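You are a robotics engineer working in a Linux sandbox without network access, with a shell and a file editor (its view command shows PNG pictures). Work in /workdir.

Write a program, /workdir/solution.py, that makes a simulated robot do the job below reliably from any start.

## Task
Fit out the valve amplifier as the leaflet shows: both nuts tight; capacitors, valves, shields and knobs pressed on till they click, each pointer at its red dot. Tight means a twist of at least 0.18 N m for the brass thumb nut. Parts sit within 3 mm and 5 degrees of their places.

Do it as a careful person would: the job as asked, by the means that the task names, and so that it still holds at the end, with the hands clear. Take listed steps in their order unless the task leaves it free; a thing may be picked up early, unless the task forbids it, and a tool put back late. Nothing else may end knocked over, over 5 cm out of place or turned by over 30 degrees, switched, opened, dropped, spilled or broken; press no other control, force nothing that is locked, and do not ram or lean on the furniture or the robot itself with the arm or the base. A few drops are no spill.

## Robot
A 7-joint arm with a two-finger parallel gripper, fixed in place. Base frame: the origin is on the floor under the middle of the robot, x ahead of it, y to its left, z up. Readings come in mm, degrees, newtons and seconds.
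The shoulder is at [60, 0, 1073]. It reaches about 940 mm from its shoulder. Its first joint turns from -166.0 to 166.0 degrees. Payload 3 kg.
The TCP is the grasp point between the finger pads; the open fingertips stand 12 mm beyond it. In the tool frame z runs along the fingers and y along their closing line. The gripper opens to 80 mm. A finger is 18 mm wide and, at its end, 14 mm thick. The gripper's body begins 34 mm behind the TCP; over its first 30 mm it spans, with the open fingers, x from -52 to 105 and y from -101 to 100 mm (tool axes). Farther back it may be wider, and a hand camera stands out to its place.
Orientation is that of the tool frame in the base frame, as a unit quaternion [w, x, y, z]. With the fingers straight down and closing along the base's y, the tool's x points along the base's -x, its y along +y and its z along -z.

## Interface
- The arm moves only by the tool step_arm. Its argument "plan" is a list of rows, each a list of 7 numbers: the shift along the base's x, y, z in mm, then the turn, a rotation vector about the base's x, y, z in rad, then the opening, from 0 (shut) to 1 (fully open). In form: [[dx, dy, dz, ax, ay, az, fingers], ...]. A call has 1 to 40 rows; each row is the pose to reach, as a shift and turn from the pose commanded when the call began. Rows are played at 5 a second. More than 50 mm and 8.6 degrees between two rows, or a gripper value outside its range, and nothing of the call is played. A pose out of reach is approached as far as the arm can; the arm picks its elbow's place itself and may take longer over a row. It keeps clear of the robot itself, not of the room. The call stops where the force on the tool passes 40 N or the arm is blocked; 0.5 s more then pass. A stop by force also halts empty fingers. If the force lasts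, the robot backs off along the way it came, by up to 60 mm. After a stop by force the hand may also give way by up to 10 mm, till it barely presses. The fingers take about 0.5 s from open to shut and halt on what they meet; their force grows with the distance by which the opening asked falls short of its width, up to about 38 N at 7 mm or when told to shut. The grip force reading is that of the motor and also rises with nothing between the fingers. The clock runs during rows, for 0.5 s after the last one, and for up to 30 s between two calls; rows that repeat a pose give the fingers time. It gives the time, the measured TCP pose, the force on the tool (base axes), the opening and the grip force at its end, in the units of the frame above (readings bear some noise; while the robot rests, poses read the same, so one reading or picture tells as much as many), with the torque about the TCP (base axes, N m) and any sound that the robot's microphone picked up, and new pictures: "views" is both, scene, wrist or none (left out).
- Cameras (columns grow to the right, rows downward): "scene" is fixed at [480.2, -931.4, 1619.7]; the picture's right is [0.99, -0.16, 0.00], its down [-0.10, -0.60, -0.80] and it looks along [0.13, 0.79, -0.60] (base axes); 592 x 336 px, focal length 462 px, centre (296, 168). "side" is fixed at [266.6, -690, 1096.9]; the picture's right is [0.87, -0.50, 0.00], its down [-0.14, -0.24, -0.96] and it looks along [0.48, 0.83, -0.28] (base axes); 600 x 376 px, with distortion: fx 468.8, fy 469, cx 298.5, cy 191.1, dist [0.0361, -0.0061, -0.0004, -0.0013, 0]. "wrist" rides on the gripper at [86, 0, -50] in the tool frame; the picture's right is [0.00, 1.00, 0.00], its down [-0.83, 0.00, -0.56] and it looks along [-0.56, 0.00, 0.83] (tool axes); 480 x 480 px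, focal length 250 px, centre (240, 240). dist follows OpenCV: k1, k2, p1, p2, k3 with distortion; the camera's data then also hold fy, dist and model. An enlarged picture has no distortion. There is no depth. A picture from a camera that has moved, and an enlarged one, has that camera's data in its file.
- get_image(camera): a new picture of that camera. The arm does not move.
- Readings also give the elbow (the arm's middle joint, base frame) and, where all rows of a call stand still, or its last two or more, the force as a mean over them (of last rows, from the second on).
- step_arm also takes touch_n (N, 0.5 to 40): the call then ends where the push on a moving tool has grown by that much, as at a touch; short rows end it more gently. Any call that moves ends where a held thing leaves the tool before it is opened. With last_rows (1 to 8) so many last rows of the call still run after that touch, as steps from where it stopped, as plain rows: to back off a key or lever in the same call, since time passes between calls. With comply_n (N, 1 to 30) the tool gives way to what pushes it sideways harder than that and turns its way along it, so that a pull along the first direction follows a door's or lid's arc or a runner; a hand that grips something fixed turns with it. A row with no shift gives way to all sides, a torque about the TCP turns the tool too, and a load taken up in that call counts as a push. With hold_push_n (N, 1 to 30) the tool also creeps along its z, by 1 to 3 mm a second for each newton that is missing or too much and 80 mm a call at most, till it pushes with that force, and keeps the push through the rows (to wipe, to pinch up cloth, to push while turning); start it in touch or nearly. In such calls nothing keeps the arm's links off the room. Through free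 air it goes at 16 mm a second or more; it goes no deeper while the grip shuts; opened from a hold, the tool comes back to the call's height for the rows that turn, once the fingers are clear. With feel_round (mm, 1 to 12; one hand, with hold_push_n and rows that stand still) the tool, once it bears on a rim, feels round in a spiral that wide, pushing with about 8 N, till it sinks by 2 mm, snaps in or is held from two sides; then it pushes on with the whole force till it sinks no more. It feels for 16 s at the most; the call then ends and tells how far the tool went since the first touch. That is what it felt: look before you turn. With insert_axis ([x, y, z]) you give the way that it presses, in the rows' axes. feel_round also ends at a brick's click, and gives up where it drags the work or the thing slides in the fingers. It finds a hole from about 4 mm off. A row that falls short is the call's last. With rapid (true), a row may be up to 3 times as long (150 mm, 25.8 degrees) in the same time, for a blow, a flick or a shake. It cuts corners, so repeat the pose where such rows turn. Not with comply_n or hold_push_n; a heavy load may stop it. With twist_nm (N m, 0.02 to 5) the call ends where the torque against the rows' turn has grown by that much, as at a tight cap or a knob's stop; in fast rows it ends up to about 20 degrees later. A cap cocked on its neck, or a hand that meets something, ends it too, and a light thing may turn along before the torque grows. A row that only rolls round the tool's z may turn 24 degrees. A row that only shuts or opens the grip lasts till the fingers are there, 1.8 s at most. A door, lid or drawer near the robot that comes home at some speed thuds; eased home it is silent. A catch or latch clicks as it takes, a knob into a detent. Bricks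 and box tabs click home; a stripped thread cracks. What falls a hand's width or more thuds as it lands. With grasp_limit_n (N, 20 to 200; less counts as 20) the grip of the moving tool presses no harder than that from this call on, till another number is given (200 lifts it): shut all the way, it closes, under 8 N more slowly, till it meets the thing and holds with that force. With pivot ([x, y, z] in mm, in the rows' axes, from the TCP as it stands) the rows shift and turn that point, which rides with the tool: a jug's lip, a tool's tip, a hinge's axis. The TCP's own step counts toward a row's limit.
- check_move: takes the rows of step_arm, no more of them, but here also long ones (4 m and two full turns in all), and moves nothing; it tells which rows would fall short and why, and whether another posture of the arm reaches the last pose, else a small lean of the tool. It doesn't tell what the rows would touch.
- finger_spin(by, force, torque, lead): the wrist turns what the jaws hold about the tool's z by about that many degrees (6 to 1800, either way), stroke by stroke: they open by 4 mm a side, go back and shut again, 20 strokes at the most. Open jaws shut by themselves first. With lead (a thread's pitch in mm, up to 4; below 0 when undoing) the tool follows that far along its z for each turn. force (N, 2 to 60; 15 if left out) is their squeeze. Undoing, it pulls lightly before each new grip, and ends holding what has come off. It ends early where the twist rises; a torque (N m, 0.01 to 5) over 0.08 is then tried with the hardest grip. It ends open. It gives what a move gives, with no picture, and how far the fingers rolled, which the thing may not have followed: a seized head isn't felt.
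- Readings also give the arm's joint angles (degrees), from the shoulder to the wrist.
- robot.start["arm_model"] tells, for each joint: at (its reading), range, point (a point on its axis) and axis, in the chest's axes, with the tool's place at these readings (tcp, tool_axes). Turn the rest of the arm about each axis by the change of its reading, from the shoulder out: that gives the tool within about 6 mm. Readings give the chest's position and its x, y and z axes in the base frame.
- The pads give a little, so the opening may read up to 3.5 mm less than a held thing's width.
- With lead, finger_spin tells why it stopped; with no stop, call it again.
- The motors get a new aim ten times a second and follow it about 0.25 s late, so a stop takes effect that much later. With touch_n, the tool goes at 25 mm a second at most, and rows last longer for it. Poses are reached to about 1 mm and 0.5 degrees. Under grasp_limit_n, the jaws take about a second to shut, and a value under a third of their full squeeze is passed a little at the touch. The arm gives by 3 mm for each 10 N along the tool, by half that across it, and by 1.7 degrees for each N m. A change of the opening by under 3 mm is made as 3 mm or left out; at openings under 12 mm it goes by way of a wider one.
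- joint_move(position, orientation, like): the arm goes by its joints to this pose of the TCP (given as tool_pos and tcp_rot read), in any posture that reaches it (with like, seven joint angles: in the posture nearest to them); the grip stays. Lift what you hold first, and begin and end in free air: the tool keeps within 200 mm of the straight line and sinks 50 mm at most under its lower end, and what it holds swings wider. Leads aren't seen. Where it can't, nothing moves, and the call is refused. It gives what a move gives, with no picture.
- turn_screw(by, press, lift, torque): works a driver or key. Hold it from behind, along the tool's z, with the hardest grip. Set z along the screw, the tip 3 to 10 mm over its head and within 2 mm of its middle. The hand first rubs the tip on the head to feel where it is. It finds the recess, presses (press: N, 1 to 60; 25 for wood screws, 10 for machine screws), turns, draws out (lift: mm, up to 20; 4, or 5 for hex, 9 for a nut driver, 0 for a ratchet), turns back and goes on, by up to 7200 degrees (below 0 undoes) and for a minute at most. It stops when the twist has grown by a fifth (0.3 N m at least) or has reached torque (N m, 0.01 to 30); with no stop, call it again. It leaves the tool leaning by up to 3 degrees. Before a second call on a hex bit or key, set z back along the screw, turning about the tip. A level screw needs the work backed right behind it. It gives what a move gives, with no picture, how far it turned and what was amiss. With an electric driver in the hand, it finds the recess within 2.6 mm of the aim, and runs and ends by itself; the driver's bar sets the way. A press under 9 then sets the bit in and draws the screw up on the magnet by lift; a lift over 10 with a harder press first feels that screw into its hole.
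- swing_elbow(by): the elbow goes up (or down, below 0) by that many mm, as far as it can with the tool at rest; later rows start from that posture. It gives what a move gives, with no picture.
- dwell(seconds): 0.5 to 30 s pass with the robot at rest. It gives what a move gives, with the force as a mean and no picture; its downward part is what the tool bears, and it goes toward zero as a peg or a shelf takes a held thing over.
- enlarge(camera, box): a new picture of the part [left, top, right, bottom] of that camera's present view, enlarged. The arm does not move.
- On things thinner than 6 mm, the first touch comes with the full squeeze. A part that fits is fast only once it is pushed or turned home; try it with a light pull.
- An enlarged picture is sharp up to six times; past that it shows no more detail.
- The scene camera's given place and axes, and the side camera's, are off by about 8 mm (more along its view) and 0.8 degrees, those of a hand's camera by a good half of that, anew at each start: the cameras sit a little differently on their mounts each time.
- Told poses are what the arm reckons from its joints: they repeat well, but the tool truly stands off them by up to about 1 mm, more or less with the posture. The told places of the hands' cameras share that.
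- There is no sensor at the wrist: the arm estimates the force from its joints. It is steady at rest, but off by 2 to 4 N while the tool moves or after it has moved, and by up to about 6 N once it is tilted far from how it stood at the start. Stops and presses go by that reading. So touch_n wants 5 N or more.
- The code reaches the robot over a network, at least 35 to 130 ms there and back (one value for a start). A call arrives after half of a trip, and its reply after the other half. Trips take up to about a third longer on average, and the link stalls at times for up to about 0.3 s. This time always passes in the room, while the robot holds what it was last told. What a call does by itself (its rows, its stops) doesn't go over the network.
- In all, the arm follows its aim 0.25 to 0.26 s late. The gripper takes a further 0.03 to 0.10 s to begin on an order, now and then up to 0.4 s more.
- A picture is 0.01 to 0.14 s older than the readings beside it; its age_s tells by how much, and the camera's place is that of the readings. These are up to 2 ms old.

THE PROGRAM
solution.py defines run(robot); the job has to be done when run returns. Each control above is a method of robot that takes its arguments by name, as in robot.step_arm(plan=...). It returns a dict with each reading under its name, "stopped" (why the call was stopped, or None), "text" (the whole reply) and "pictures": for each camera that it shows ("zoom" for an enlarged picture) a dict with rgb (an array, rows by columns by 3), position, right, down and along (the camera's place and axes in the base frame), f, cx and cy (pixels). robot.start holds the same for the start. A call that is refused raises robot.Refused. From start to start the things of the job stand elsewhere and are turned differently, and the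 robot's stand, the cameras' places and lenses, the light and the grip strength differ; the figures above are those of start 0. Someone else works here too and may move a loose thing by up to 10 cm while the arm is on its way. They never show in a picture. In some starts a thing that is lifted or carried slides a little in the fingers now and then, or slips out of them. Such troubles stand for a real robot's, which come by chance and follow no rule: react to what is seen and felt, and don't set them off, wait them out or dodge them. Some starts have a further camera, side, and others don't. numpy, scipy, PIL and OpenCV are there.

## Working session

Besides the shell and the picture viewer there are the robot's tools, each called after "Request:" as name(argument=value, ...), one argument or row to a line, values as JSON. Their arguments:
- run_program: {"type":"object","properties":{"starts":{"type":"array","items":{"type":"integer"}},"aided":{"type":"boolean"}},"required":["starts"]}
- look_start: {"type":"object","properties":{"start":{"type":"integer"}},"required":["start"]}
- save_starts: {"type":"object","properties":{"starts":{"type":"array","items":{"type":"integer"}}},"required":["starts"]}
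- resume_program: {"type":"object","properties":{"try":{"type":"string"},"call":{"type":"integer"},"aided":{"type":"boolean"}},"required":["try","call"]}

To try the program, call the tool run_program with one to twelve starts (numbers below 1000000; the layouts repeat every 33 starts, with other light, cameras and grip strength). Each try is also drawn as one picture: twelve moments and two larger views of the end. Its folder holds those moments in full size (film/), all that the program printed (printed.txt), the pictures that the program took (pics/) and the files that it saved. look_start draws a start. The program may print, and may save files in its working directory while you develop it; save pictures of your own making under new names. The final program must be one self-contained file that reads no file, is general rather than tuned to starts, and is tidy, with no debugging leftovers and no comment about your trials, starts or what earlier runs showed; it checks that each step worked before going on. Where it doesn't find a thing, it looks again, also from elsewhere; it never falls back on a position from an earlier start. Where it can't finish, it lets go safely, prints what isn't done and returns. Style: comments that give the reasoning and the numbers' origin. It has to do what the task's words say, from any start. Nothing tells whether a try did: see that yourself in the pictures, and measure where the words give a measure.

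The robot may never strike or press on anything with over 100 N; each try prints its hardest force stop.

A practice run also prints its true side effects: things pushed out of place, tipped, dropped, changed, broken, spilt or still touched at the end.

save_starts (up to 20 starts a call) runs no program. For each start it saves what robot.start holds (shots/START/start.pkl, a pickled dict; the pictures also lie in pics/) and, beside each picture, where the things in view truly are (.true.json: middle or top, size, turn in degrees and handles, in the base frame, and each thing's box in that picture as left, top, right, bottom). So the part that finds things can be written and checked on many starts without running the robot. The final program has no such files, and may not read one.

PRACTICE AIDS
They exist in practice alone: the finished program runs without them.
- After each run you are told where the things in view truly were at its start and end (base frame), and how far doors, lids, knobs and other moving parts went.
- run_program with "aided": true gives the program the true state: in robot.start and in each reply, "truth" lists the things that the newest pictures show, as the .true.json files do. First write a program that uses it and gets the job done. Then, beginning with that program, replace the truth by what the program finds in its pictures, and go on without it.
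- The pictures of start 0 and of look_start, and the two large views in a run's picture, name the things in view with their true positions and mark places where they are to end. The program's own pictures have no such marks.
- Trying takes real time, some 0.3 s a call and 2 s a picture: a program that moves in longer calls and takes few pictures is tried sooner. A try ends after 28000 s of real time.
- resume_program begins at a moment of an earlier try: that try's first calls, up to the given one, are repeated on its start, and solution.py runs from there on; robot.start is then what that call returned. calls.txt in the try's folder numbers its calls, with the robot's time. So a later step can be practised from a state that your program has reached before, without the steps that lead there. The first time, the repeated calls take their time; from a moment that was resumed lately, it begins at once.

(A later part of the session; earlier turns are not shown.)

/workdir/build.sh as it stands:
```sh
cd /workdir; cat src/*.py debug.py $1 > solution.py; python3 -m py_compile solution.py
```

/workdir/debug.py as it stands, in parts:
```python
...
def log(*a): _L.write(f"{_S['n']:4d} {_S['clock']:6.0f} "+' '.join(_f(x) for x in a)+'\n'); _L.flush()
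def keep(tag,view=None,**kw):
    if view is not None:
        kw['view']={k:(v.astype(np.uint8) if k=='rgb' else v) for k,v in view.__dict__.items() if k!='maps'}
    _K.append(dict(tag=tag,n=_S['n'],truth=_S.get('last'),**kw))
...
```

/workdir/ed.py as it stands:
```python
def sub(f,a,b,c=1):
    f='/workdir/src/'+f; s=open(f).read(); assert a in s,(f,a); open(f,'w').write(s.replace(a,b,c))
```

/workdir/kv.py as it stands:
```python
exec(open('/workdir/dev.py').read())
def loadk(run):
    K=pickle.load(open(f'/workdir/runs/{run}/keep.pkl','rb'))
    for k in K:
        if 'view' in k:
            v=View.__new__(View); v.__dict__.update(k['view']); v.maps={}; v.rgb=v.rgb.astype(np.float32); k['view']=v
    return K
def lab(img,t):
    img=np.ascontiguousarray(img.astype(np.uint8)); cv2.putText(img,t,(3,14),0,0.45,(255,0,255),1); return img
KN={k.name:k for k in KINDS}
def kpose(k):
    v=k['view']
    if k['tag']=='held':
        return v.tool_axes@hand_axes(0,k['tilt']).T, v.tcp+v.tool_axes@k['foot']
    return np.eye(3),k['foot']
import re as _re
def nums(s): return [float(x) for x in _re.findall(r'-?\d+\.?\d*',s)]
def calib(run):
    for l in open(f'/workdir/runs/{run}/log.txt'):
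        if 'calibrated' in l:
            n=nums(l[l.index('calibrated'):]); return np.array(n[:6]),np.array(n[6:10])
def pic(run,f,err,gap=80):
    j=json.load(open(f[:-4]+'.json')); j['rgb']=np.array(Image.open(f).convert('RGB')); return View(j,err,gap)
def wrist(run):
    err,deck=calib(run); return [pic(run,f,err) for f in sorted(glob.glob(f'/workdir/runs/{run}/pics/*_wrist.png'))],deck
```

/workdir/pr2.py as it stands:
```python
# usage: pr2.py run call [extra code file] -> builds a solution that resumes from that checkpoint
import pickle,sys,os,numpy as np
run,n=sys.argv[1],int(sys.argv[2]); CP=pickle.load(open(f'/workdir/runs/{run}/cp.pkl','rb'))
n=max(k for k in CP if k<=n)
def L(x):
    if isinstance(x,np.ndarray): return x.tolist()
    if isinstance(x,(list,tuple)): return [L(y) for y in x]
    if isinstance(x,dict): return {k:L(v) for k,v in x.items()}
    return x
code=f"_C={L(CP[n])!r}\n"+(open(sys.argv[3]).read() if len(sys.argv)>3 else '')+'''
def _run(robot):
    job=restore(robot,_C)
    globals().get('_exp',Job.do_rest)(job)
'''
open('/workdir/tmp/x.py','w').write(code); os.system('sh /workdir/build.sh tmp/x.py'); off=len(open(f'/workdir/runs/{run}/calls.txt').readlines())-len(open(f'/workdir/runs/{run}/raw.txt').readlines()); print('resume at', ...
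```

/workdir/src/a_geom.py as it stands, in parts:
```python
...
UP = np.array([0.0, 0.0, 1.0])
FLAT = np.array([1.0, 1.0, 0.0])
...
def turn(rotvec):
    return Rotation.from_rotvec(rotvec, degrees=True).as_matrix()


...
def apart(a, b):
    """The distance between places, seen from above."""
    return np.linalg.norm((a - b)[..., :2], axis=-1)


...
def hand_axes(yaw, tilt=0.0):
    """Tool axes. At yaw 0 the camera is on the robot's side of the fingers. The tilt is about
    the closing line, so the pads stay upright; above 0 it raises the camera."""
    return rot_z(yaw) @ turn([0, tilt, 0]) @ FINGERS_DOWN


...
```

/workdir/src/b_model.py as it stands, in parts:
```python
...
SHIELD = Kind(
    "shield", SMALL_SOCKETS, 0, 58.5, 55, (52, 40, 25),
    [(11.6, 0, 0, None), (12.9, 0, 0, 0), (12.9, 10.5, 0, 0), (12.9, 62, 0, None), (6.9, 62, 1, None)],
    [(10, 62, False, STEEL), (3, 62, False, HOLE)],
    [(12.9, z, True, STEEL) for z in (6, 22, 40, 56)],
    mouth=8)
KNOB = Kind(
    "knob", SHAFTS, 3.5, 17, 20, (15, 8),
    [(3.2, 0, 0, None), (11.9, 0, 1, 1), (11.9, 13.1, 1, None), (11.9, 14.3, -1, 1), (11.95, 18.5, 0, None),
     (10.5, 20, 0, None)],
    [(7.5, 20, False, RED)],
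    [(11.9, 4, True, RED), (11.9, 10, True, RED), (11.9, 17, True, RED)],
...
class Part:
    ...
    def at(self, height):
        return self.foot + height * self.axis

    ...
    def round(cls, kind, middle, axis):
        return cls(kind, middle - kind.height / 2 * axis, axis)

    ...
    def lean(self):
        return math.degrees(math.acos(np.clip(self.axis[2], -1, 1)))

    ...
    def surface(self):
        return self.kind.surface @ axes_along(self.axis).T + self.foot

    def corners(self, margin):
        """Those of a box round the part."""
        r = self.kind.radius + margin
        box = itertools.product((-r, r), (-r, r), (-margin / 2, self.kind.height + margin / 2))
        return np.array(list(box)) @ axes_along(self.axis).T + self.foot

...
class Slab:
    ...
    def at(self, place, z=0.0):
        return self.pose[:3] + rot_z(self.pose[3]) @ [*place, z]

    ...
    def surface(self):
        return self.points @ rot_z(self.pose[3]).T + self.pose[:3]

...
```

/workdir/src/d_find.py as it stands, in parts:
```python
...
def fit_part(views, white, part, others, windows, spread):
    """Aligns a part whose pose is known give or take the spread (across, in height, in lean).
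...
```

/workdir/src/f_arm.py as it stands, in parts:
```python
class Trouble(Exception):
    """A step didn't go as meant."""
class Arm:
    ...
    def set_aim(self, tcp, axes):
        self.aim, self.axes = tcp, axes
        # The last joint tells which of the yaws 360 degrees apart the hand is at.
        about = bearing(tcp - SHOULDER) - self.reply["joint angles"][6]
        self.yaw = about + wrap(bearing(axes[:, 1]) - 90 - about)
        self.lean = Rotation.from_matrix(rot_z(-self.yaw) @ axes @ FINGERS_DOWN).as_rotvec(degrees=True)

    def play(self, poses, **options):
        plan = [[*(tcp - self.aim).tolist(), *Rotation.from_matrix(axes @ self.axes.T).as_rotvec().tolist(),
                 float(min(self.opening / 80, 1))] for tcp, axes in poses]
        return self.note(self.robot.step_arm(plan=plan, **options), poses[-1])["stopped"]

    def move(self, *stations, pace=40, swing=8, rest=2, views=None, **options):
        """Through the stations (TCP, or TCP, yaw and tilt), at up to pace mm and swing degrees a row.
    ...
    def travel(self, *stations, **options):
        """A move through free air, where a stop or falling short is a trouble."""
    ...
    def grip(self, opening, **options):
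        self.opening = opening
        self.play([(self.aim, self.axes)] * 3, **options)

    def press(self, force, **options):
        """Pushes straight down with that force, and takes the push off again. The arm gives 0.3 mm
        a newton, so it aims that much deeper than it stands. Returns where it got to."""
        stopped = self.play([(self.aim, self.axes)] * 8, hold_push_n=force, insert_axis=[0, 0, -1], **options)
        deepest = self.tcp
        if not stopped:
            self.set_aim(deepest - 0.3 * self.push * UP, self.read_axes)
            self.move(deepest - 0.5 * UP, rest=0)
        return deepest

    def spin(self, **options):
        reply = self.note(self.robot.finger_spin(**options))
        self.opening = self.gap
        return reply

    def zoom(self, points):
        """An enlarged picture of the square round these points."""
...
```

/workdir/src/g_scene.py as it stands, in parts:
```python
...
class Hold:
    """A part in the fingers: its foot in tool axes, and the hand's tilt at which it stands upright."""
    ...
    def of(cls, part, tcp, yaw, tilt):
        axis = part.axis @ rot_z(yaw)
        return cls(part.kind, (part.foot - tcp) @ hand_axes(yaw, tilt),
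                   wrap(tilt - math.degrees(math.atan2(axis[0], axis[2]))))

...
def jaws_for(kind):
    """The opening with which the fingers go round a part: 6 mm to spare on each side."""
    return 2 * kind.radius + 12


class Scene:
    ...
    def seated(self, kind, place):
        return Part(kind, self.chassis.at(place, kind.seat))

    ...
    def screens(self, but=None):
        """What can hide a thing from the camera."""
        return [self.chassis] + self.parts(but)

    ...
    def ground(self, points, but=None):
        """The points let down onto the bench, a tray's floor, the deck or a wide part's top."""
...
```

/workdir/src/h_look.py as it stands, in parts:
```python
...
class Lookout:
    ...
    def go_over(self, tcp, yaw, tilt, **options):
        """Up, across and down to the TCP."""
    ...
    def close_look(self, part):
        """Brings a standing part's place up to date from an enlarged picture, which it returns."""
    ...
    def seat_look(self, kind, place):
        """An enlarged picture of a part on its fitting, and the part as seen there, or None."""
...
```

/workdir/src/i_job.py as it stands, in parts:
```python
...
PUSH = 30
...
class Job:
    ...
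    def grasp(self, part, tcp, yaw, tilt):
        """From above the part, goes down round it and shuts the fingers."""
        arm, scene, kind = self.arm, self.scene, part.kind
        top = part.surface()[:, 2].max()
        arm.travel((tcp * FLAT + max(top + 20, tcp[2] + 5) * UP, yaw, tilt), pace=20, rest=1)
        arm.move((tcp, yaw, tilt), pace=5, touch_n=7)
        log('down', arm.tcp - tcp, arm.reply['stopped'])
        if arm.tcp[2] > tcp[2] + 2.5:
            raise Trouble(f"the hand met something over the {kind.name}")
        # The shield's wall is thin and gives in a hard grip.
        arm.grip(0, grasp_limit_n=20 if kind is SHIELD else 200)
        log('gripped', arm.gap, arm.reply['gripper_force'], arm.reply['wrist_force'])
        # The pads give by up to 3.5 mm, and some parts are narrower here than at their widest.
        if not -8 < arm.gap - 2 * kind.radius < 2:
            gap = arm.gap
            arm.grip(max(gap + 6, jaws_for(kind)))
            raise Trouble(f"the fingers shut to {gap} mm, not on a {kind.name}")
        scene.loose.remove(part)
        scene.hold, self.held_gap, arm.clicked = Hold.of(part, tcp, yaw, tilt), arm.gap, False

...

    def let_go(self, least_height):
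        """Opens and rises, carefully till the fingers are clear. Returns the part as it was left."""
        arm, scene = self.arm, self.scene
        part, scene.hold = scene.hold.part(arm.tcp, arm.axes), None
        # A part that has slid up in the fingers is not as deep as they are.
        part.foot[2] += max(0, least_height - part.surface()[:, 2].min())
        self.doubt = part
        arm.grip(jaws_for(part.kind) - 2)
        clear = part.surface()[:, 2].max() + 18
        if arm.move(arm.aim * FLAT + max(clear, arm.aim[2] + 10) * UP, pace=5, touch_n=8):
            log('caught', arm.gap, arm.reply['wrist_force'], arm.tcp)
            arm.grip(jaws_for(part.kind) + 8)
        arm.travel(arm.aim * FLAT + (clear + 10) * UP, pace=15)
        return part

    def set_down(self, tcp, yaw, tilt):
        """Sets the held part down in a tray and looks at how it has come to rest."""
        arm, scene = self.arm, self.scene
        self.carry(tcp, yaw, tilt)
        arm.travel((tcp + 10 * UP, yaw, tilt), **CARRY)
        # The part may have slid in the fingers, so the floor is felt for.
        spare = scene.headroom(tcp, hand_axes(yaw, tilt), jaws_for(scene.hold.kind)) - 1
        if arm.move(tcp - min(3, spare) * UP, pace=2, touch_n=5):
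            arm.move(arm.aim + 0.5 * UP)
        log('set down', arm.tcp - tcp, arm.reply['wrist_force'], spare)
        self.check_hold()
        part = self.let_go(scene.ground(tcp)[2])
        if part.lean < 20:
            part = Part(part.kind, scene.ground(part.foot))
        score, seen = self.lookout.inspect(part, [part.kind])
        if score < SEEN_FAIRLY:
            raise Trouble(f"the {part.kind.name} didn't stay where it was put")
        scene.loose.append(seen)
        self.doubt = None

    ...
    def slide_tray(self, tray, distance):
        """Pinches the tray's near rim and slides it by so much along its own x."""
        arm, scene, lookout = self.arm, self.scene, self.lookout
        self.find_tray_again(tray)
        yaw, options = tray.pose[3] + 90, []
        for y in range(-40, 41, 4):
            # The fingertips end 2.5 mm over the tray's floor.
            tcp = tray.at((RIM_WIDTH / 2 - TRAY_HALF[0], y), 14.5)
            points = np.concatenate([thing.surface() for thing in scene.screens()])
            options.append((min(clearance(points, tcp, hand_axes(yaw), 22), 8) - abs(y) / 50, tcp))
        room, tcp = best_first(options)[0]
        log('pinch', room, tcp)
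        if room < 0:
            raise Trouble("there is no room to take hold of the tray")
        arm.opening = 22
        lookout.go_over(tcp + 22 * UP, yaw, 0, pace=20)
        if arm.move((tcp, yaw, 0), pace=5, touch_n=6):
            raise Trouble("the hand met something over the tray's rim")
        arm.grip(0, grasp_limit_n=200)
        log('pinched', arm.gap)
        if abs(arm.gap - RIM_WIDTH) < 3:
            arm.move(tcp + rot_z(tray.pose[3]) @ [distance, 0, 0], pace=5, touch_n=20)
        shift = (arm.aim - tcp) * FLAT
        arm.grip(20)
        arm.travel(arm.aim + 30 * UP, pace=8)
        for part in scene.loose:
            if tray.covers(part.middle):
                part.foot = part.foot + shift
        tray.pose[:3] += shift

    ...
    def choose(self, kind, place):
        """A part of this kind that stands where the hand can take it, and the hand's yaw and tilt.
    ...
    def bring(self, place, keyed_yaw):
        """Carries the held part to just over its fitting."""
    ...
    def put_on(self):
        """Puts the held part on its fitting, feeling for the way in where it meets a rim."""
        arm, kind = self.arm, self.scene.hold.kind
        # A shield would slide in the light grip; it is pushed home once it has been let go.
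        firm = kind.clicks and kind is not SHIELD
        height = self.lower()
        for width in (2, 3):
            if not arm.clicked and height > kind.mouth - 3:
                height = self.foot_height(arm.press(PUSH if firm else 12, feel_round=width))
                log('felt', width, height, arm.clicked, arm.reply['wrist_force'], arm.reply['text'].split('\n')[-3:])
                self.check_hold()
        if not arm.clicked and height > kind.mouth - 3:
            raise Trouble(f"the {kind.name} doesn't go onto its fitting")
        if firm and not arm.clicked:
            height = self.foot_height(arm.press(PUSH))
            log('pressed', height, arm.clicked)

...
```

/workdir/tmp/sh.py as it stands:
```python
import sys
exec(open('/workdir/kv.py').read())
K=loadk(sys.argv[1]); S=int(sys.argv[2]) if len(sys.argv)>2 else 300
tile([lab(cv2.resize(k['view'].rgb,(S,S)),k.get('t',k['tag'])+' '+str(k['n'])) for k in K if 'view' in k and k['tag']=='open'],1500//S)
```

Request:
resume_program(
  try="027_start0",
  call=253,
)

```text
start 0: the program ran to its end; ended at 961 s after 15 calls; force stops 0; side effects: va shield2 is still touched; picture: runs/036_start0/film.png
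truly, at the start (base frame, mm): amplifier chassis middle [698.0, 122.0, 794.0], turned -92.0 degrees; ring transformer middle [799.0, -148.0, 763.0], turned -91.0 degrees; clamp disc middle [719.0, -147.0, 749.0], turned -91.0 degrees; ring transformer middle [798.0, -252.0, 763.0], turned -91.0 degrees; clamp disc middle [718.0, -251.0, 749.0], turned -91.0 degrees; small valve middle [666.0, 502.0, 773.0], turned -90.0 degrees; valve shield middle [598.0, 502.0, 776.0], turned -90.0 degrees; small valve middle [666.0, 430.0, 773.0], turned -90.0 degrees; valve shield middle [598.0, 430.0, 776.0], turned -90.0 degrees; small valve middle [666.0, 358.0, 773.0], turned -90.0 degrees; valve shield middle [598.0, 358.0, 776.0], turned -90.0 degrees; rectifier valve middle [734.0, 502.0, 791.0], turned -90.0 degrees; power valve middle [734.0, 430.0, 786.0], turned -90.0 degrees; power valve middle [734.0, 358.0, 786.0], turned -90.0 degrees; can capacitor middle [802.0, 502.0, 770.0], turned -90.0 degrees; can capacitor middle [802.0, 358.0, 770.0], turned -90.0 degrees
truly, at the end (base frame, mm): amplifier chassis middle [697.0, 122.0, 794.0], turned -91.0 degrees; ring transformer middle [754.0, 6.0, 810.0], turned -59.0 degrees; clamp disc middle [754.0, 7.0, 832.0], turned -38.0 degrees; ring transformer middle [761.0, 237.0, 810.0], turned -43.0 degrees; clamp disc middle [761.0, 236.0, 832.0], turned -40.0 degrees; small valve middle [634.0, 249.0, 822.0], turned -40.0 degrees; valve shield middle [539.0, 502.0, 776.0], turned -90.0 degrees; small valve middle [633.0, 196.0, 822.0], turned -141.0 degrees; valve shield middle [539.0, 430.0, 776.0], turned -90.0 degrees; valve shield middle [631.0, 140.0, 833.0], turned -136.0 degrees; rectifier valve middle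 [695.0, 198.0, 840.0], turned -112.0 degrees; power valve middle [693.0, 123.0, 835.0], turned -117.0 degrees; power valve middle [691.0, 48.0, 834.0], turned -118.0 degrees; can capacitor middle [762.0, 151.0, 817.0], turned -72.0 degrees; can capacitor middle [760.0, 91.0, 817.0], turned -98.0 degrees; pointer knob middle [600.0, -125.0, 755.0], turned -56.0 degrees
```

```bash
cd /workdir; cat runs/036_start0/log.txt; python3 tmp/sh.py 036_start0 370
```

```text
   2    946 y-8 36.50 [-1.8, 3.5, 2.5] [-0.17 -5.66 -0.56] [0.16, 0.13, 0.11]
   4    949 y-11 37.10 [-0.4, 9.8, 2.5] [ 0.02 -7.76 -0.91] [0.36, 0.22, 0.12]
   6    951 y-14 36.80 [0.0, 5.5, 2.8] [ -0.63 -15.95  -0.64] [0.15, -0.03, 0.13]
   8    953 y-17 36.80 [1.1, 6.0, 1.4] [ -0.25 -16.65  -0.75] [0.14, -0.02, 0.1]
  10    956 y-5 36.00 [-0.2, -0.7, -0.8] [ 0.41 -7.96  1.  ] [0.14, -0.17, 0.1]
  12    958 y0 36.00 [-0.8, -0.3, 0.6] [-0.51  0.35  0.3 ] [0.2, -0.15, 0.17]
  14    961 up 36.00 [-0.6, -0.4, -0.2] [-0.18  0.21 -8.1 ] [0.27, -0.01, 0.07]
```

View /workdir/tmp/m.png

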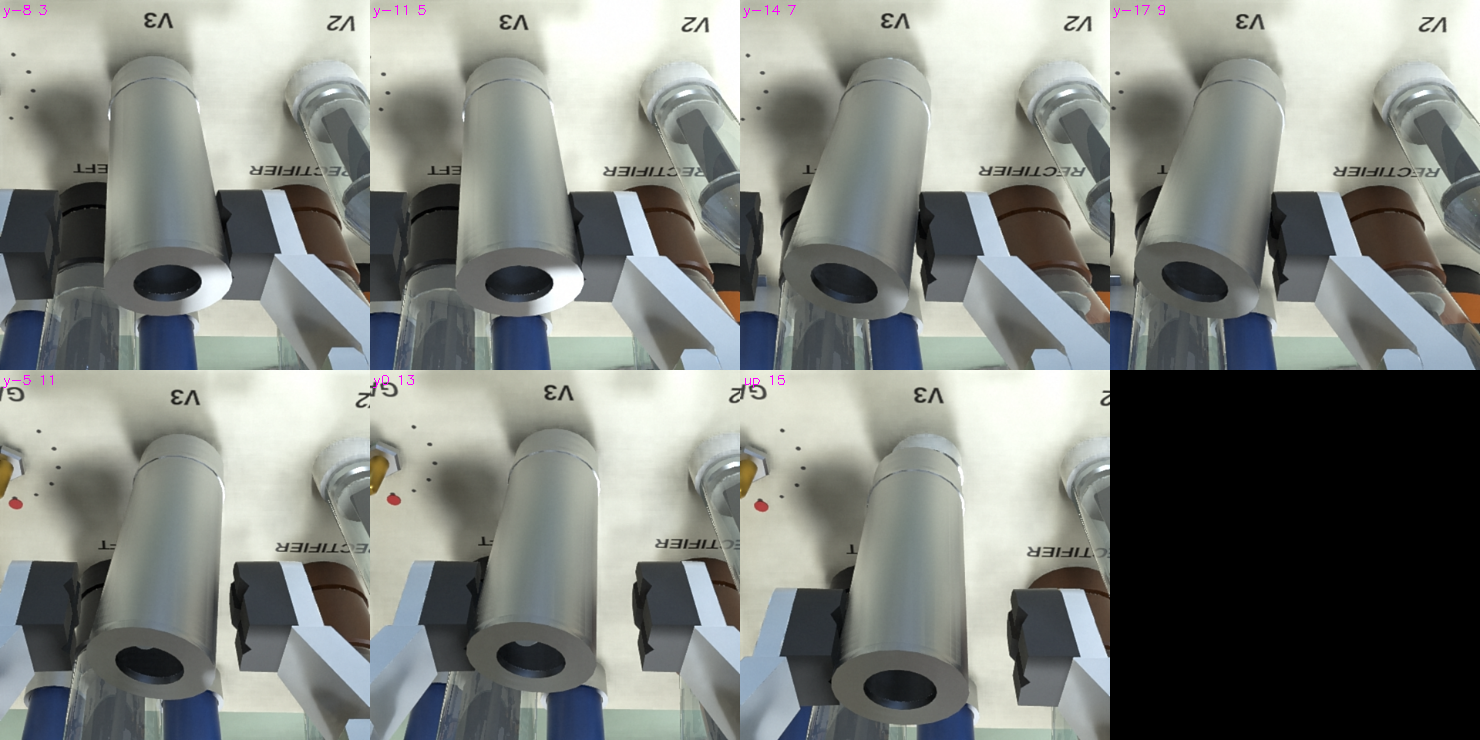

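```bash
cd /workdir; grep -c . runs/036_start0/raw.txt; grep heard runs/036_start0/raw.txt | cut -c1-20,150-300; grep -h -B4 gripped runs/027_start{5,10}/log.txt | grep -E "close|gripped" | awk '/close/{k=$4" "$5} /gripped/{a[k]=a[k]" "$4} END{for(k in a)print k,a[k]}' | sed 's/ \[[0-9.]*//' | sort | awk '{k=$1;if($2!~/^[0-9]/)k=k$2; for(i=2;i<=NF;i++) if($i~/^[0-9]/) a[k]=a[k]" "$i} END{for(k in a)print k,a[k]}'
cat > tmp/e6.py <<'E'
def trial(job,kind,n,close,tilt=0,dz=0,aside=0):
    arm,scene,lk=job.arm,job.scene,job.lookout
    part,yaw0,_=job.choose(kind,kind.places[0])
    arm.opening=jaws_for(kind)
    lk.go_over(part.at(kind.height+30),yaw0,tilt); lk.close_look(part)
    out=[]
    for i in range(n):
        yaw=yaw0+((i*0.618034)%1-0.5)*24
        tcp=part.at(kind.grip+dz)-aside*hand_axes(yaw,0)[:,0]
        arm.move((tcp,yaw,tilt),pace=10,swing=8,rest=1)
        close(arm,kind); g=arm.gap
        arm.grip(jaws_for(kind))
        f0=part.foot.copy(); v=arm.zoom(part.corners(10))
        seen,share,tint=max((fit_part([v],lk.white,Part(kind,f0+s*hand_axes(yaw,0)[:,1]),scene.screens(part),(3,1.5,0.8),(3,1,3)) for s in (-4,0,4)),key=lambda f:f[1])
        d=(seen.middle-part.middle)@hand_axes(yaw,0)
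        out.append(f'{g}/{d[1]:.1f}')
        if abs(d[1])>3 or share<0.5:
            log('STUCK?',kind.name,i,yaw,d,share,' '.join(out)); out=[]; keep('open',t=kind.name+str(i),view=v)
            for k in range(4):
                arm.grip(0); arm.grip(jaws_for(kind)); v=arm.zoom(part.corners(10))
                seen,share,tint=max((fit_part([v],lk.white,Part(kind,f0+s*hand_axes(yaw,0)[:,1]),scene.screens(part),(3,1.5,0.8),(3,1,3)) for s in (-4,0,4)),key=lambda f:f[1])
                d=(seen.middle-part.middle)@hand_axes(yaw,0); log('  regrip',d,share)
                if abs(d[1])<2 and share>0.6: break
            else: return False
        if share>0.6: part.foot=seen.middle*FLAT+f0[2]*UP
    log('through',kind.name,' '.join(out))
    arm.travel(arm.aim+40*UP); return True
def gentle(arm,kind):
    w={KNOB:23.3,SHIELD:25.6}[kind]
    arm.grip(w+1.8); arm.grip(w-1.4); arm.grip(0)
def plain(arm,kind): arm.grip(0,grasp_limit_n=200)
def _exp(job):
    trial(job,KNOB,80,gentle) and trial(job,SHIELD,60,gentle)
E
python3 pr2.py 027_start5 20 tmp/e6.py
```

```text
15
capacitor  23.80 23.80 23.90 24.10
transformer  57.70 57.30 57.50 58.00
smallvalve  19.90 19.90 20.30 20.40 19.70 20.40
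rectifier  34.30 34.40
shield  25.00 25.40 25.40 25.40 25.40 25.90
thumbnut  25.70 26.10 26.30 26.20
powervalve  28.90 28.50 28.80 28.50
knob  23.00 23.00 22.60 23.10 22.90 23.10
clampdisc  38.60 39.00 38.10 38.20 38.90
resume at 11 fitted 0
```

Request:
resume_program(
  try="027_start5",
  call=11,
)

```text
start 5: the program ran to its end; ended at 816 s after 615 calls; force stops 0; side effects: va shield2 is still touched; picture: runs/037_start5/film.png
truly, at the start (base frame, mm): amplifier chassis middle [601.0, 64.0, 794.0], turned -93.0 degrees; ring transformer middle [684.0, -222.0, 763.0], turned -92.0 degrees; clamp disc middle [604.0, -220.0, 749.0], turned -92.0 degrees; ring transformer middle [680.0, -326.0, 763.0], turned -92.0 degrees; clamp disc middle [600.0, -323.0, 749.0], turned -92.0 degrees; small valve middle [572.0, 454.0, 773.0], turned -92.0 degrees; valve shield middle [504.0, 457.0, 776.0], turned -92.0 degrees; small valve middle [569.0, 382.0, 773.0], turned -92.0 degrees; valve shield middle [501.0, 385.0, 776.0], turned -92.0 degrees; small valve middle [567.0, 310.0, 773.0], turned -92.0 degrees; valve shield middle [499.0, 313.0, 776.0], turned -92.0 degrees; rectifier valve middle [640.0, 452.0, 791.0], turned -92.0 degrees; power valve middle [637.0, 380.0, 786.0], turned -92.0 degrees; power valve middle [634.0, 308.0, 786.0], turned -92.0 degrees; can capacitor middle [708.0, 449.0, 770.0], turned -92.0 degrees; can capacitor middle [702.0, 305.0, 770.0], turned -92.0 degrees
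truly, at the end (base frame, mm): amplifier chassis middle [601.0, 64.0, 794.0], turned -93.0 degrees; ring transformer middle [684.0, -222.0, 763.0], turned -92.0 degrees; clamp disc middle [604.0, -220.0, 749.0], turned -92.0 degrees; ring transformer middle [680.0, -326.0, 763.0], turned -92.0 degrees; clamp disc middle [600.0, -323.0, 749.0], turned -92.0 degrees; small valve middle [572.0, 454.0, 773.0], turned -92.0 degrees; valve shield middle [504.0, 457.0, 776.0], turned -92.0 degrees; small valve middle [569.0, 382.0, 773.0], turned -92.0 degrees; valve shield middle [501.0, 385.0, 776.0], turned -92.0 degrees; small valve middle [567.0, 310.0, 773.0], turned -92.0 degrees; valve shield middle [494.0, 318.0, 777.0], turned -95.0 degrees; rectifier valve middle [640.0, 452.0, 791.0], turned -92.0 degrees; power valve middle [637.0, 380.0, 786.0], turned -92.0 degrees; power valve middle [634.0, 308.0, 786.0], turned -92.0 degrees; can capacitor middle [708.0, 449.0, 770.0], turned -92.0 degrees; can capacitor middle [702.0, 305.0, 770.0], turned -92.0 degrees
```

```bash
cd /workdir; cut -c12-900 runs/037_start5/log.txt; python3 tmp/sh.py 037_start5 370
```

```text
 plan knob 5.83 -59.88 0
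 close knob [ 484.47 -197.21  744.22] [-0.1  -0.29  0.04] 0.92 0.97
 STUCK? knob 66 -52.92 [-0.16 -6.   -0.3 ] 0.97 22.6/0.3 23.0/0.4 23.0/0.1 23.0/0.0 23.0/-0.2 23.0/0.3 23.0/0.1 23.0/-0.1 23.0/0.3 23.0/-0.1 23.0/-0.1 23.0/0.5 23.0/-0.8 22.6/0.2 23.0/-0.1 23.0/-0.0 23.0/-0.0 23.0/0.5 22.6/0.6 23.0/-0.5 23.0/-0.1 23.0/0.6 23.0/-0.1 23.0/-0.2 23.0/0.3 23.0/0.2 22.6/-0.8 23.0/0.3 23.0/0.3 23.0/-0.7 23.0/0.7 22.6/-0.6 23.0/0.2 23.0/0.2 22.6/-0.7 23.0/0.3 23.0/-0.3 23.0/0.2 23.0/-0.3 22.6/0.4 23.0/0.4 23.0/-0.1 23.0/0.5 23.0/-1.1 23.0/0.6 23.0/0.6 23.0/-1.0 22.6/0.8 23.0/-0.1 23.0/0.3 23.0/0.1 23.0/0.1 22.6/0.3 23.0/0.4 23.0/-0.5 23.0/0.2 23.0/0.3 23.0/-0.1 23.0/0.1 23.0/0.7 22.6/-0.6 23.0/-0.0 23.0/0.1 23.0/-0.1 23.0/0.6 22.6/0.0 23.0/-6.0
   regrip [-0.41  0.03 -0.25] 0.95
 through knob 23.0/-0.9 23.0/0.8 23.0/-0.8 23.0/0.4 23.0/-0.5 23.0/0.5 23.0/0.4 23.0/-0.1 23.0/-0.2 22.6/-0.1 23.0/0.2 23.0/-0.3 23.0/0.2
 plan shield 25.00 40.37 0
 close shield [498.83 311.46 744.27] [ 0.2   0.13 -0.01] 0.97 0.99
 STUCK? shield 18 31.36 [ 0.32  4.35 -1.07] 0.97 26.1/0.2 25.0/0.5 25.7/0.0 25.7/-0.3 25.4/0.1 26.1/-0.2 25.4/0.1 25.7/-0.0 25.7/0.2 25.4/0.3 25.7/-0.1 25.7/0.4 25.4/0.4 26.1/-0.0 25.4/-0.2 25.7/0.5 25.7/-0.3 25.4/0.2 25.4/4.4
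   regrip [ 0.41  4.37 -1.06] 0.97
   regrip [ 0.53  4.42 -1.03] 0.96
   regrip [ 0.71  4.52 -1.01] 0.96
   regrip [ 0.77  4.64 -0.91] 0.97
```

```bash
cd /workdir; cat > tmp/e7.py <<'E'
def trial(job,kind,n,tilt=0,dz=0,aside=0,every=6,limit=200):
    arm,scene,lk=job.arm,job.scene,job.lookout
    part,yaw0,_=job.choose(kind,kind.places[0])
    arm.opening=jaws_for(kind)
    lk.go_over(part.at(kind.height+30),yaw0,tilt); lk.close_look(part)
    out=[]
    for i in range(n):
        yaw=yaw0+((i*0.618034)%1-0.5)*30
        tcp=part.at(kind.grip+dz)-aside*hand_axes(yaw,0)[:,0]
        arm.move((tcp,yaw,tilt),pace=10,swing=8,rest=0)
        arm.opening=0; arm.play([(arm.aim,arm.axes)],grasp_limit_n=limit); out.append(f'{yaw:.0f}:{arm.gap}')
        arm.opening=jaws_for(kind); arm.play([(arm.aim,arm.axes)])
        if i%every<every-1: continue
        f0=part.foot.copy(); v=arm.zoom(part.corners(10))
        seen,share,tint=max((fit_part([v],lk.white,Part(kind,f0+s*hand_axes(yaw,0)[:,1]),scene.screens(part),(3,1.5,0.8),(3,1,3)) for s in (-4,0,4)),key=lambda f:f[1])
        d=(seen.middle-part.middle)@hand_axes(yaw,0)
        out.append(f'/{d[1]:.1f}')
        if abs(d[1])>3 or share<0.5:
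            log('STUCK?',kind.name,i,yaw,d,share,' '.join(out[-14:])); out=[]; keep('open',t=kind.name+str(i),view=v)
            return False
        if share>0.6: part.foot=seen.middle*FLAT+f0[2]*UP
    log('through',kind.name,n,tilt,dz,' '.join(out[-28:]))
    arm.travel(arm.aim+40*UP); return True
E
cat tmp/e7.py > tmp/e6.py; cat >> tmp/e6.py <<'E'
def _exp(job):
    trial(job,SHIELD,120,tilt=10) and trial(job,KNOB,90,tilt=10,every=2)
E
python3 pr2.py 027_start5 20 tmp/e6.py
```

```text
resume at 11 fitted 0
```

Request:
resume_program(
  try="027_start5",
  call=11,
)

```text
start 5: the program ran to its end; ended at 170 s after 98 calls; force stops 0; side effects: va shield2 on the floor; picture: runs/038_start5/film.png
truly, at the start (base frame, mm): amplifier chassis middle [601.0, 64.0, 794.0], turned -93.0 degrees; ring transformer middle [684.0, -222.0, 763.0], turned -92.0 degrees; clamp disc middle [604.0, -220.0, 749.0], turned -92.0 degrees; ring transformer middle [680.0, -326.0, 763.0], turned -92.0 degrees; clamp disc middle [600.0, -323.0, 749.0], turned -92.0 degrees; small valve middle [572.0, 454.0, 773.0], turned -92.0 degrees; valve shield middle [504.0, 457.0, 776.0], turned -92.0 degrees; small valve middle [569.0, 382.0, 773.0], turned -92.0 degrees; valve shield middle [501.0, 385.0, 776.0], turned -92.0 degrees; small valve middle [567.0, 310.0, 773.0], turned -92.0 degrees; valve shield middle [499.0, 313.0, 776.0], turned -92.0 degrees; rectifier valve middle [640.0, 452.0, 791.0], turned -92.0 degrees; power valve middle [637.0, 380.0, 786.0], turned -92.0 degrees; power valve middle [634.0, 308.0, 786.0], turned -92.0 degrees; can capacitor middle [708.0, 449.0, 770.0], turned -92.0 degrees; can capacitor middle [702.0, 305.0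, 770.0], turned -92.0 degrees
truly, at the end (base frame, mm): amplifier chassis middle [601.0, 64.0, 794.0], turned -93.0 degrees; ring transformer middle [684.0, -222.0, 763.0], turned -92.0 degrees; clamp disc middle [604.0, -220.0, 749.0], turned -92.0 degrees; ring transformer middle [680.0, -326.0, 763.0], turned -92.0 degrees; clamp disc middle [600.0, -323.0, 749.0], turned -92.0 degrees; small valve middle [572.0, 454.0, 773.0], turned -92.0 degrees; valve shield middle [504.0, 457.0, 776.0], turned -92.0 degrees; small valve middle [569.0, 382.0, 773.0], turned -92.0 degrees; valve shield middle [501.0, 385.0, 776.0], turned -92.0 degrees; small valve middle [567.0, 310.0, 773.0], turned -92.0 degrees; valve shield middle [-149.0, 453.0, 13.0], turned -153.0 degrees; rectifier valve middle [640.0, 452.0, 791.0], turned -92.0 degrees; power valve middle [637.0, 380.0, 786.0], turned -92.0 degrees; power valve middle [635.0, 308.0, 786.0], turned -92.0 degrees; can capacitor middle [708.0, 449.0, 770.0], turned -92.0 degrees; can capacitor middle [702.0, 305.0, 770.0], turned -92.0 degrees
```

```bash
cd /workdir; cut -c12-900 runs/038_start5/log.txt; python3 tmp/sh.py 038_start5 370
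```

```text
 plan shield 25.00 40.37 0
 close shield [498.91 311.25 744.26] [ 0.28 -0.09 -0.02] 0.97 1.00
 HEARD ['heard: thud, thud']
 STUCK? shield 29 53.06 [ 1.93  3.44 -2.84] 0.13 29:26.1 48:25.4 36:25.7 55:25.7 43:25.4 32:26.1 /-0.4 50:25.0 39:0.0 27:0.0 46:0.0 35:0.0 53:0.0 /3.4
```

```bash
cd /workdir; cat > tmp/e5.py <<'E'
def _exp(job):
    arm,scene,lk=job.arm,job.scene,job.lookout
    place=SHIELD.places[0]
    p0=arm.aim.copy(); A=arm.axes.copy(); x=A[:,0]; y=A[:,1]; yaw=arm.yaw
    def shot(t):
        log(t,arm.gap,np.array(arm.reply['wrist_force'])@A,(arm.tcp-p0)@A,np.array(arm.reply['ft_torque'])@A,Rotation.from_matrix(A.T@arm.read_axes).as_rotvec(degrees=True),arm.clicked)
        a,b=arm.aim,arm.axes
        keep('open',t=t,view=arm.zoom(scene.seated(SHIELD,place).corners(12)))
        log('     cam',(arm.aim-p0)@A); arm.set_aim(a,b)
    arm.grip(0,grasp_limit_n=200); shot('shut')
    arm.press(30); shot('pressed')
    before=arm.tcp; g=arm.gap
    arm.grip(36); shot('36')
    side=-np.sign((arm.tcp-before)@y)
    pad=arm.aim+side*g/2*y
    def pose(a): 
        R=turn(a*x); return pad-R@(side*arm.gap/2*y)-1*UP, R@A
    arm.play([pose(0)]*2); shot('eased')
    last=0
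    for a in (3,6,0,-3,-6,0):
        arm.play([pose(b) for b in np.linspace(last,a,4)[1:]]+[pose(a)]); last=a; shot(f'a{a}')
    arm.move(pad-side*g/2*y); shot('mid')
    arm.move(arm.aim+10*UP,pace=3,touch_n=6); shot('up')
E
python3 pr2.py 027_start0 241 tmp/e5.py
```

```text
resume at 241 fitted 14
```

Request:
resume_program(
  try="027_start0",
  call=253,
)

```text
start 0: the program ran to its end; ended at 965 s after 26 calls; force stops 0; side effects: none; picture: runs/039_start0/film.png
truly, at the start (base frame, mm): amplifier chassis middle [698.0, 122.0, 794.0], turned -92.0 degrees; ring transformer middle [799.0, -148.0, 763.0], turned -91.0 degrees; clamp disc middle [719.0, -147.0, 749.0], turned -91.0 degrees; ring transformer middle [798.0, -252.0, 763.0], turned -91.0 degrees; clamp disc middle [718.0, -251.0, 749.0], turned -91.0 degrees; small valve middle [666.0, 502.0, 773.0], turned -90.0 degrees; valve shield middle [598.0, 502.0, 776.0], turned -90.0 degrees; small valve middle [666.0, 430.0, 773.0], turned -90.0 degrees; valve shield middle [598.0, 430.0, 776.0], turned -90.0 degrees; small valve middle [666.0, 358.0, 773.0], turned -90.0 degrees; valve shield middle [598.0, 358.0, 776.0], turned -90.0 degrees; rectifier valve middle [734.0, 502.0, 791.0], turned -90.0 degrees; power valve middle [734.0, 430.0, 786.0], turned -90.0 degrees; power valve middle [734.0, 358.0, 786.0], turned -90.0 degrees; can capacitor middle [802.0, 502.0, 770.0], turned -90.0 degrees; can capacitor middle [802.0, 358.0, 770.0], turned -90.0 degrees
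truly, at the end (base frame, mm): amplifier chassis middle [697.0, 123.0, 794.0], turned -91.0 degrees; ring transformer middle [754.0, 7.0, 810.0], turned -59.0 degrees; clamp disc middle [754.0, 7.0, 832.0], turned -38.0 degrees; ring transformer middle [761.0, 237.0, 810.0], turned -43.0 degrees; clamp disc middle [761.0, 236.0, 832.0], turned -40.0 degrees; small valve middle [634.0, 250.0, 822.0], turned -40.0 degrees; valve shield middle [539.0, 502.0, 776.0], turned -90.0 degrees; small valve middle [633.0, 196.0, 822.0], turned -141.0 degrees; valve shield middle [539.0, 430.0, 776.0], turned -90.0 degrees; small valve middle [632.0, 144.0, 822.0], turned -96.0 degrees; valve shield middle [632.0, 143.0, 823.0], turned -133.0 degrees; rectifier valve middle [695.0, 198.0, 840.0], turned -112.0 degrees; power valve middle [693.0, 123.0, 835.0], turned -117.0 degrees; power valve middle [691.0, 48.0, 834.0], turned -118.0 degrees; can capacitor middle [762.0, 151.0, 817.0], turned -72.0 degrees; can capacitor middle [760.0, 91.0, 817.0], turned -98.0 degrees
```

```bash
cd /workdir; cat runs/039_start0/log.txt; python3 tmp/sh.py 039_start0 250
```

```text
   2    945 shut 25.20 [ 0.01  0.29 -1.6 ] [-0.1   1.34 -0.61] [-0.15 -0.03 -0.2 ] [-0.05 -0.02 -0.07] False
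   3    945      cam [-0.09  1.33 -0.31]
   5    948 pressed 24.90 [  4.7   -4.13 -11.15] [ 0.48 -0.16  0.6 ] [-0.79 -0.   -0.24] [-0.97 -0.25 -0.19] True
   6    948      cam [ 0.4  -0.15  0.69]
   7    950 36 34.80 [ 2.1  -9.53 -0.63] [ 0.53 -4.86  0.74] [-0.39 -0.03 -0.02] [-1.31 -0.24  0.04] True
   8    950      cam [ 0.45 -4.74  0.91]
   9    952 eased 35.40 [ 10.4   -5.51 -13.32] [ 0.43 -5.16  0.44] [-0.75 -0.04 -0.08] [-0.28 -0.13  0.04] True
  10    952      cam [ 0.43 -5.06  0.65]
  11    953 a3 36.00 [ 0.19 -0.3   0.8 ] [-0.28 -4.02  5.53] [-0.22 -0.09 -0.13] [ 3.73 -0.04  0.28] True
  12    953      cam [-0.19 -4.23  5.73]
  13    955 a6 36.50 [1.12 1.99 0.09] [-0.08 -3.83  4.33] [-0.25 -0.21 -0.11] [ 6.83 -0.17  0.29] True
  14    955      cam [-0.02 -3.78  4.42]
  15    956 a0 36.00 [-0.11 -0.79  0.9 ] [ 0.1  -4.82  6.43] [-0.29  0.02 -0.19] [0.75 0.09 0.04] True
  16    956      cam [ 0.03 -4.85  6.7 ]
  17    958 a-3 36.00 [ 0.31  0.49 -1.1 ] [-0.4  -4.7   7.43] [-0.16  0.04 -0.28] [-2.   -0.01  0.04] True
  18    958      cam [-0.31 -4.53  7.41]
  19    959 a-6 36.00 [ 0.01  0.39 -1.3 ] [-0.2  -4.6   8.53] [-0.09  0.13 -0.17] [-4.98  0.01 -0.08] True
  20    959      cam [-0.17 -4.58  8.69]
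  21    961 a0 36.00 [ 0.1 -0.3  0.3] [-0.59 -4.71  6.03] [-0.11  0.06 -0.04] [0.64 0.2  0.04] True
  22    961      cam [-0.63 -5.05  6.07]
  23    962 mid 36.00 [-0.12 -1.4   0.21] [0.08 1.18 5.09] [-0.17 -0.12 -0.1 ] [0.64 0.2  0.04] True
  24    962      cam [-0.05  1.45  5.02]
  25    965 up 36.00 [0.   0.41 1.  ] [ 0.02  0.81 -4.71] [-0.09 -0.12  0.18] [0.64 0.2  0.04] True
  26    965      cam [ 0.18  1.   -4.58]
```

View /workdir/tmp/m.png

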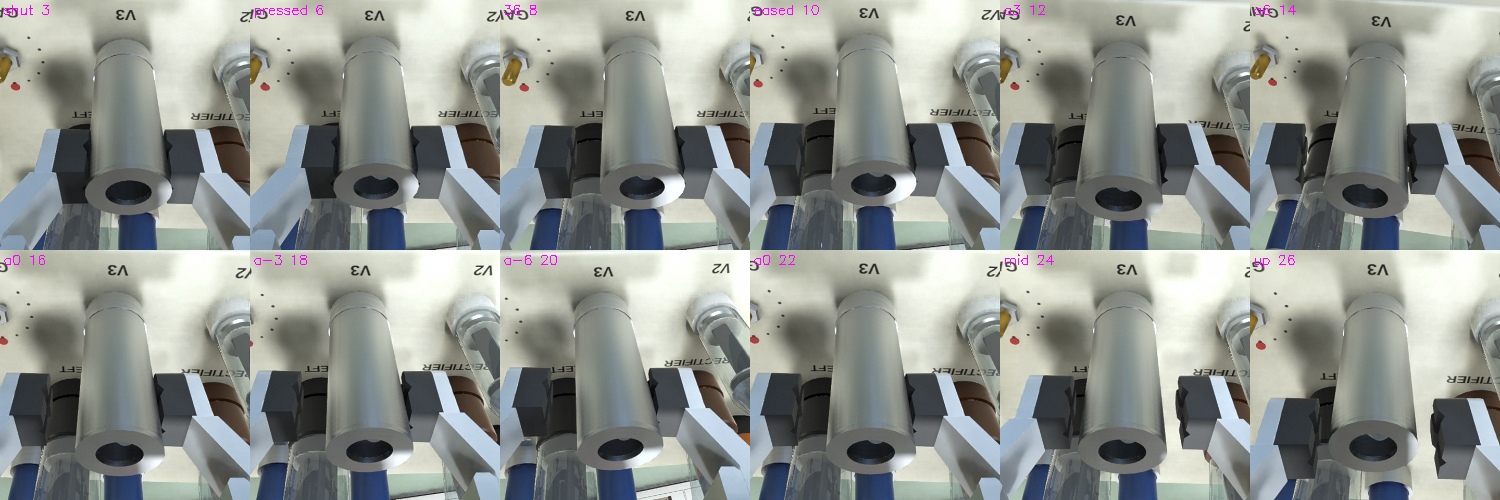

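```bash
cd /workdir; grep -l caught runs/*/log.txt; python3 - <<'E'
from ed import sub
sub('i_job.py','''        # The shield's wall is thin and gives in a hard grip.
        arm.grip(0, grasp_limit_n=20 if kind is SHIELD else 200)
''','''        arm.grip(0)
''')
sub('i_job.py',"arm.grip(0, grasp_limit_n=200)","arm.grip(0)")
s=open('src/i_job.py').read()
a=s.index("    def let_go("); b=s.index("    def set_down(")
s=s[:a]+'''    def let_go(self, least_height):
        """Opens and rises till the fingers are clear. Returns the part as it was left.

        A part may cling to a pad. On a fitting it then holds the hand back as the fingers part;
        if it is loose, it comes along and is felt when they close a little again."""
        arm, scene, kind = self.arm, self.scene, self.scene.hold.kind
        part = scene.hold.part(arm.tcp, arm.axes)
        # A part that has slid up in the fingers is not as deep as they are.
        part.foot[2] += max(0, least_height - part.surface()[:, 2].min())
        down, across, was_home = arm.aim, arm.axes[:, 1], arm.clicked
        clear = down * FLAT + max(part.surface()[:, 2].max() + 28, down[2] + 20) * UP
        for angle in (0, 4, 6, 8):
            before = arm.tcp
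            arm.grip(jaws_for(kind) - 2)
            drag = (arm.tcp - before) @ across
            log('opened', drag, np.dot(arm.reply['wrist_force'], across), angle)
            if angle or abs(drag) > 3:
                arm.rock(down + drag * across, max(angle, 4))
                arm.move(down)
            if not arm.move(clear, pace=5, touch_n=7):
                arm.grip(self.held_gap - 8)
                if arm.gap < self.held_gap - 5:
                    arm.grip(jaws_for(kind))
                    scene.hold, self.doubt = None, part
                    return part
            log('CLINGS', arm.gap, arm.reply['wrist_force'], arm.tcp - down, arm.clicked)
            arm.grip(0)
            arm.move(down, pace=3, touch_n=7)
            if was_home and not arm.clicked:
                arm.press(PUSH)
        raise Trouble(f"the {kind.name} clings to the fingers")

'''+s[b:]
open('src/i_job.py','w').write(s)
sub('i_job.py','''        # A shield would slide in the light grip; it is pushed home once it has been let go.
        firm = kind.clicks and kind is not SHIELD
''','')
sub('i_job.py',"PUSH if firm else 12","PUSH if kind.clicks else 12")
sub('i_job.py',"if firm and not arm.clicked","if kind.clicks and not arm.clicked")
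sub('f_arm.py','''The arm gives 0.3 mm
        a newton, so it aims that much deeper than it stands. Returns where it got to."""''','''Arm and pads give
        0.45 mm a newton, so the aim is that much deeper than the hand stands. Returns where it got to."""''')
sub('f_arm.py',"deepest - 0.3 * self.push * UP","deepest - 0.45 * self.push * UP")
sub('f_arm.py',"            self.move(deepest - 0.5 * UP, rest=0)\n","            self.move(deepest - 0.5 * UP, rest=1)\n            log('relaxed', self.reply['wrist_force'], self.tcp - deepest)\n")
sub('f_arm.py','''    def spin(''','''    def rock(self, tcp, angle):
        """Rocks the hand toward each finger by that angle, 3 mm lower than the TCP: that levers a
        pad off a part that clings to it, while the push keeps the part in its place."""
        axes = self.axes
        swings = angle * np.sin(np.linspace(0, 2 * np.pi, 17))
        self.play([(tcp - 3 * UP, turn(swing * axes[:, 0]) @ axes) for swing in (0, *swings, 0)])

    def spin(''')
E
cat > tmp/e5.py <<'E'
def _exp(job):
    arm,scene,lk=job.arm,job.scene,job.lookout
    kind=KIND
    part=min((p for p in scene.loose if p.kind is kind),key=lambda p:apart(p.foot,arm.aim))
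    arm.grip(0); yaw=arm.yaw; tilt=round(arm.lean[1])
    scene.loose.remove(part); part=Part(kind,arm.aim*FLAT+(arm.aim[2]-kind.grip)*UP)
    scene.hold,job.held_gap=Hold.of(part,arm.aim,yaw,tilt),arm.gap
    if MODE=='tray':
        arm.move(arm.aim-5*UP,pace=2,touch_n=5); arm.move(arm.aim+0.5*UP)
        p=job.let_go(scene.ground(arm.aim)[2])
        keep('open',view=arm.zoom(p.corners(25)))
    else:
        place=next(p for p in kind.places if (kind,p) not in scene.fitted)
        job.bring(place,None); job.put_on(); job.let_go(scene.seated(kind,place).foot[2])
        v,seen=lk.seat_look(kind,place); keep('open',view=v); log('clicked',arm.clicked)
E
(echo "KIND,MODE=SHIELD,'tray'"; cat tmp/e5.py) > tmp/e8.py; python3 pr2.py 027_start0 241 tmp/e8.py
```

```text
resume at 241 fitted 14
```

Request:
resume_program(
  try="027_start0",
  call=247,
)

```text
start 0: the program crashed; ended at 992 s after 30 calls; force stops 0; side effects: va shield2 is still touched; picture: runs/040_start0/film.png
truly, at the start (base frame, mm): amplifier chassis middle [698.0, 122.0, 794.0], turned -92.0 degrees; ring transformer middle [799.0, -148.0, 763.0], turned -91.0 degrees; clamp disc middle [719.0, -147.0, 749.0], turned -91.0 degrees; ring transformer middle [798.0, -252.0, 763.0], turned -91.0 degrees; clamp disc middle [718.0, -251.0, 749.0], turned -91.0 degrees; small valve middle [666.0, 502.0, 773.0], turned -90.0 degrees; valve shield middle [598.0, 502.0, 776.0], turned -90.0 degrees; small valve middle [666.0, 430.0, 773.0], turned -90.0 degrees; valve shield middle [598.0, 430.0, 776.0], turned -90.0 degrees; small valve middle [666.0, 358.0, 773.0], turned -90.0 degrees; valve shield middle [598.0, 358.0, 776.0], turned -90.0 degrees; rectifier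 valve middle [734.0, 502.0, 791.0], turned -90.0 degrees; power valve middle [734.0, 430.0, 786.0], turned -90.0 degrees; power valve middle [734.0, 358.0, 786.0], turned -90.0 degrees; can capacitor middle [802.0, 502.0, 770.0], turned -90.0 degrees; can capacitor middle [802.0, 358.0, 770.0], turned -90.0 degrees
truly, at the end (base frame, mm): amplifier chassis middle [697.0, 122.0, 794.0], turned -91.0 degrees; ring transformer middle [754.0, 6.0, 810.0], turned -59.0 degrees; clamp disc middle [754.0, 7.0, 832.0], turned -38.0 degrees; ring transformer middle [761.0, 237.0, 810.0], turned -43.0 degrees; clamp disc middle [761.0, 236.0, 832.0], turned -40.0 degrees; small valve middle [634.0, 249.0, 822.0], turned -40.0 degrees; valve shield middle [539.0, 502.0, 776.0], turned -90.0 degrees; small valve middle [633.0, 196.0, 822.0], turned -141.0 degrees; valve shield middle [539.0, 430.0, 776.0], turned -90.0 degrees; small valve middle [632.0, 143.0, 822.0], turned -96.0 degrees; valve shield middle [539.0, 358.0, 776.0], turned -90.0 degrees; rectifier valve middle [695.0, 198.0, 840.0], turned -112.0 degrees; power valve middle [693.0, 123.0, 835.0], turned -117.0 degrees; power valve middle [691.0, 48.0, 835.0], turned -118.0 degrees; can capacitor middle [762.0, 151.0, 817.0], turned -72.0 degrees; can capacitor middle [760.0, 91.0, 817.0], turned -98.0 degrees
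Traceback (most recent call last):
  File "solution.py", line 1958, in run
    try: _run(_S['robot'])
         ~~~~^^^^^^^^^^^^^
  File "solution.py", line 1995, in _run
    globals().get('_exp',Job.do_rest)(job)
    ~~~~~~~~~~~~~~~~~~~~~~~~~~~~~~~~~^^^^^
  File "solution.py", line 1986, in _exp
    p=job.let_go(scene.ground(arm.aim)[2])
  File "solution.py", line 1589, in let_go
    raise Trouble(f"the {kind.name} clings to the fingers")
<run_path>.Trouble: the shield clings to the fingers
```

```bash
cd /workdir; cat runs/040_start0/log.txt; (echo "KIND,MODE=KNOB,'seat'"; cat tmp/e5.py) > tmp/e8.py; python3 pr2.py 027_start5 20 tmp/e8.py; tail -4 runs/034_start5/calls.txt
```

```text
   5    930 opened 0.00 0.52 0
   7    935 CLINGS 25.20 [0.4, 0.5, -0.9] [-0.3  0.3 34.8] False
  10    942 opened -0.00 -1.48 4
  14    953 CLINGS 25.20 [0.2, -0.8, -1.3] [-0.2  0.6 34.1] False
  17    959 opened 0.00 0.09 6
  21    970 CLINGS 25.20 [-0.1, -0.2, 0.2] [-0.4  0.7 34.2] False
  24    976 opened -0.00 0.61 8
  28    987 CLINGS 25.20 [0.1, -0.1, -1.1] [ 0.2  0.4 34.4] False
  30    992 Traceback (most recent call last):
  File "solution.py", line 1958, in run
    try: _run(_S['robot'])
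         ~~~~^^^^^^^^^^^^^
  File "solution.py", line 1995, in _run
    globals().get('_exp',Job.do_rest)(job)
    ~~~~~~~~~~~~~~~~~~~~~~~~~~~~~~~~~^^^^^
  File "solution.py", line 1986, in _exp
    p=job.let_go(scene.ground(arm.aim)[2])
  File "solution.py", line 1589, in let_go
    raise Trouble(f"the {kind.name} clings to the fingers")
<run_path>.Trouble: the shield clings to the fingers

resume at 11 fitted 0
136 212.9 s step_arm
137 214.4 s step_arm
138 215.8 s step_arm
139 215.9 s enlarge
```

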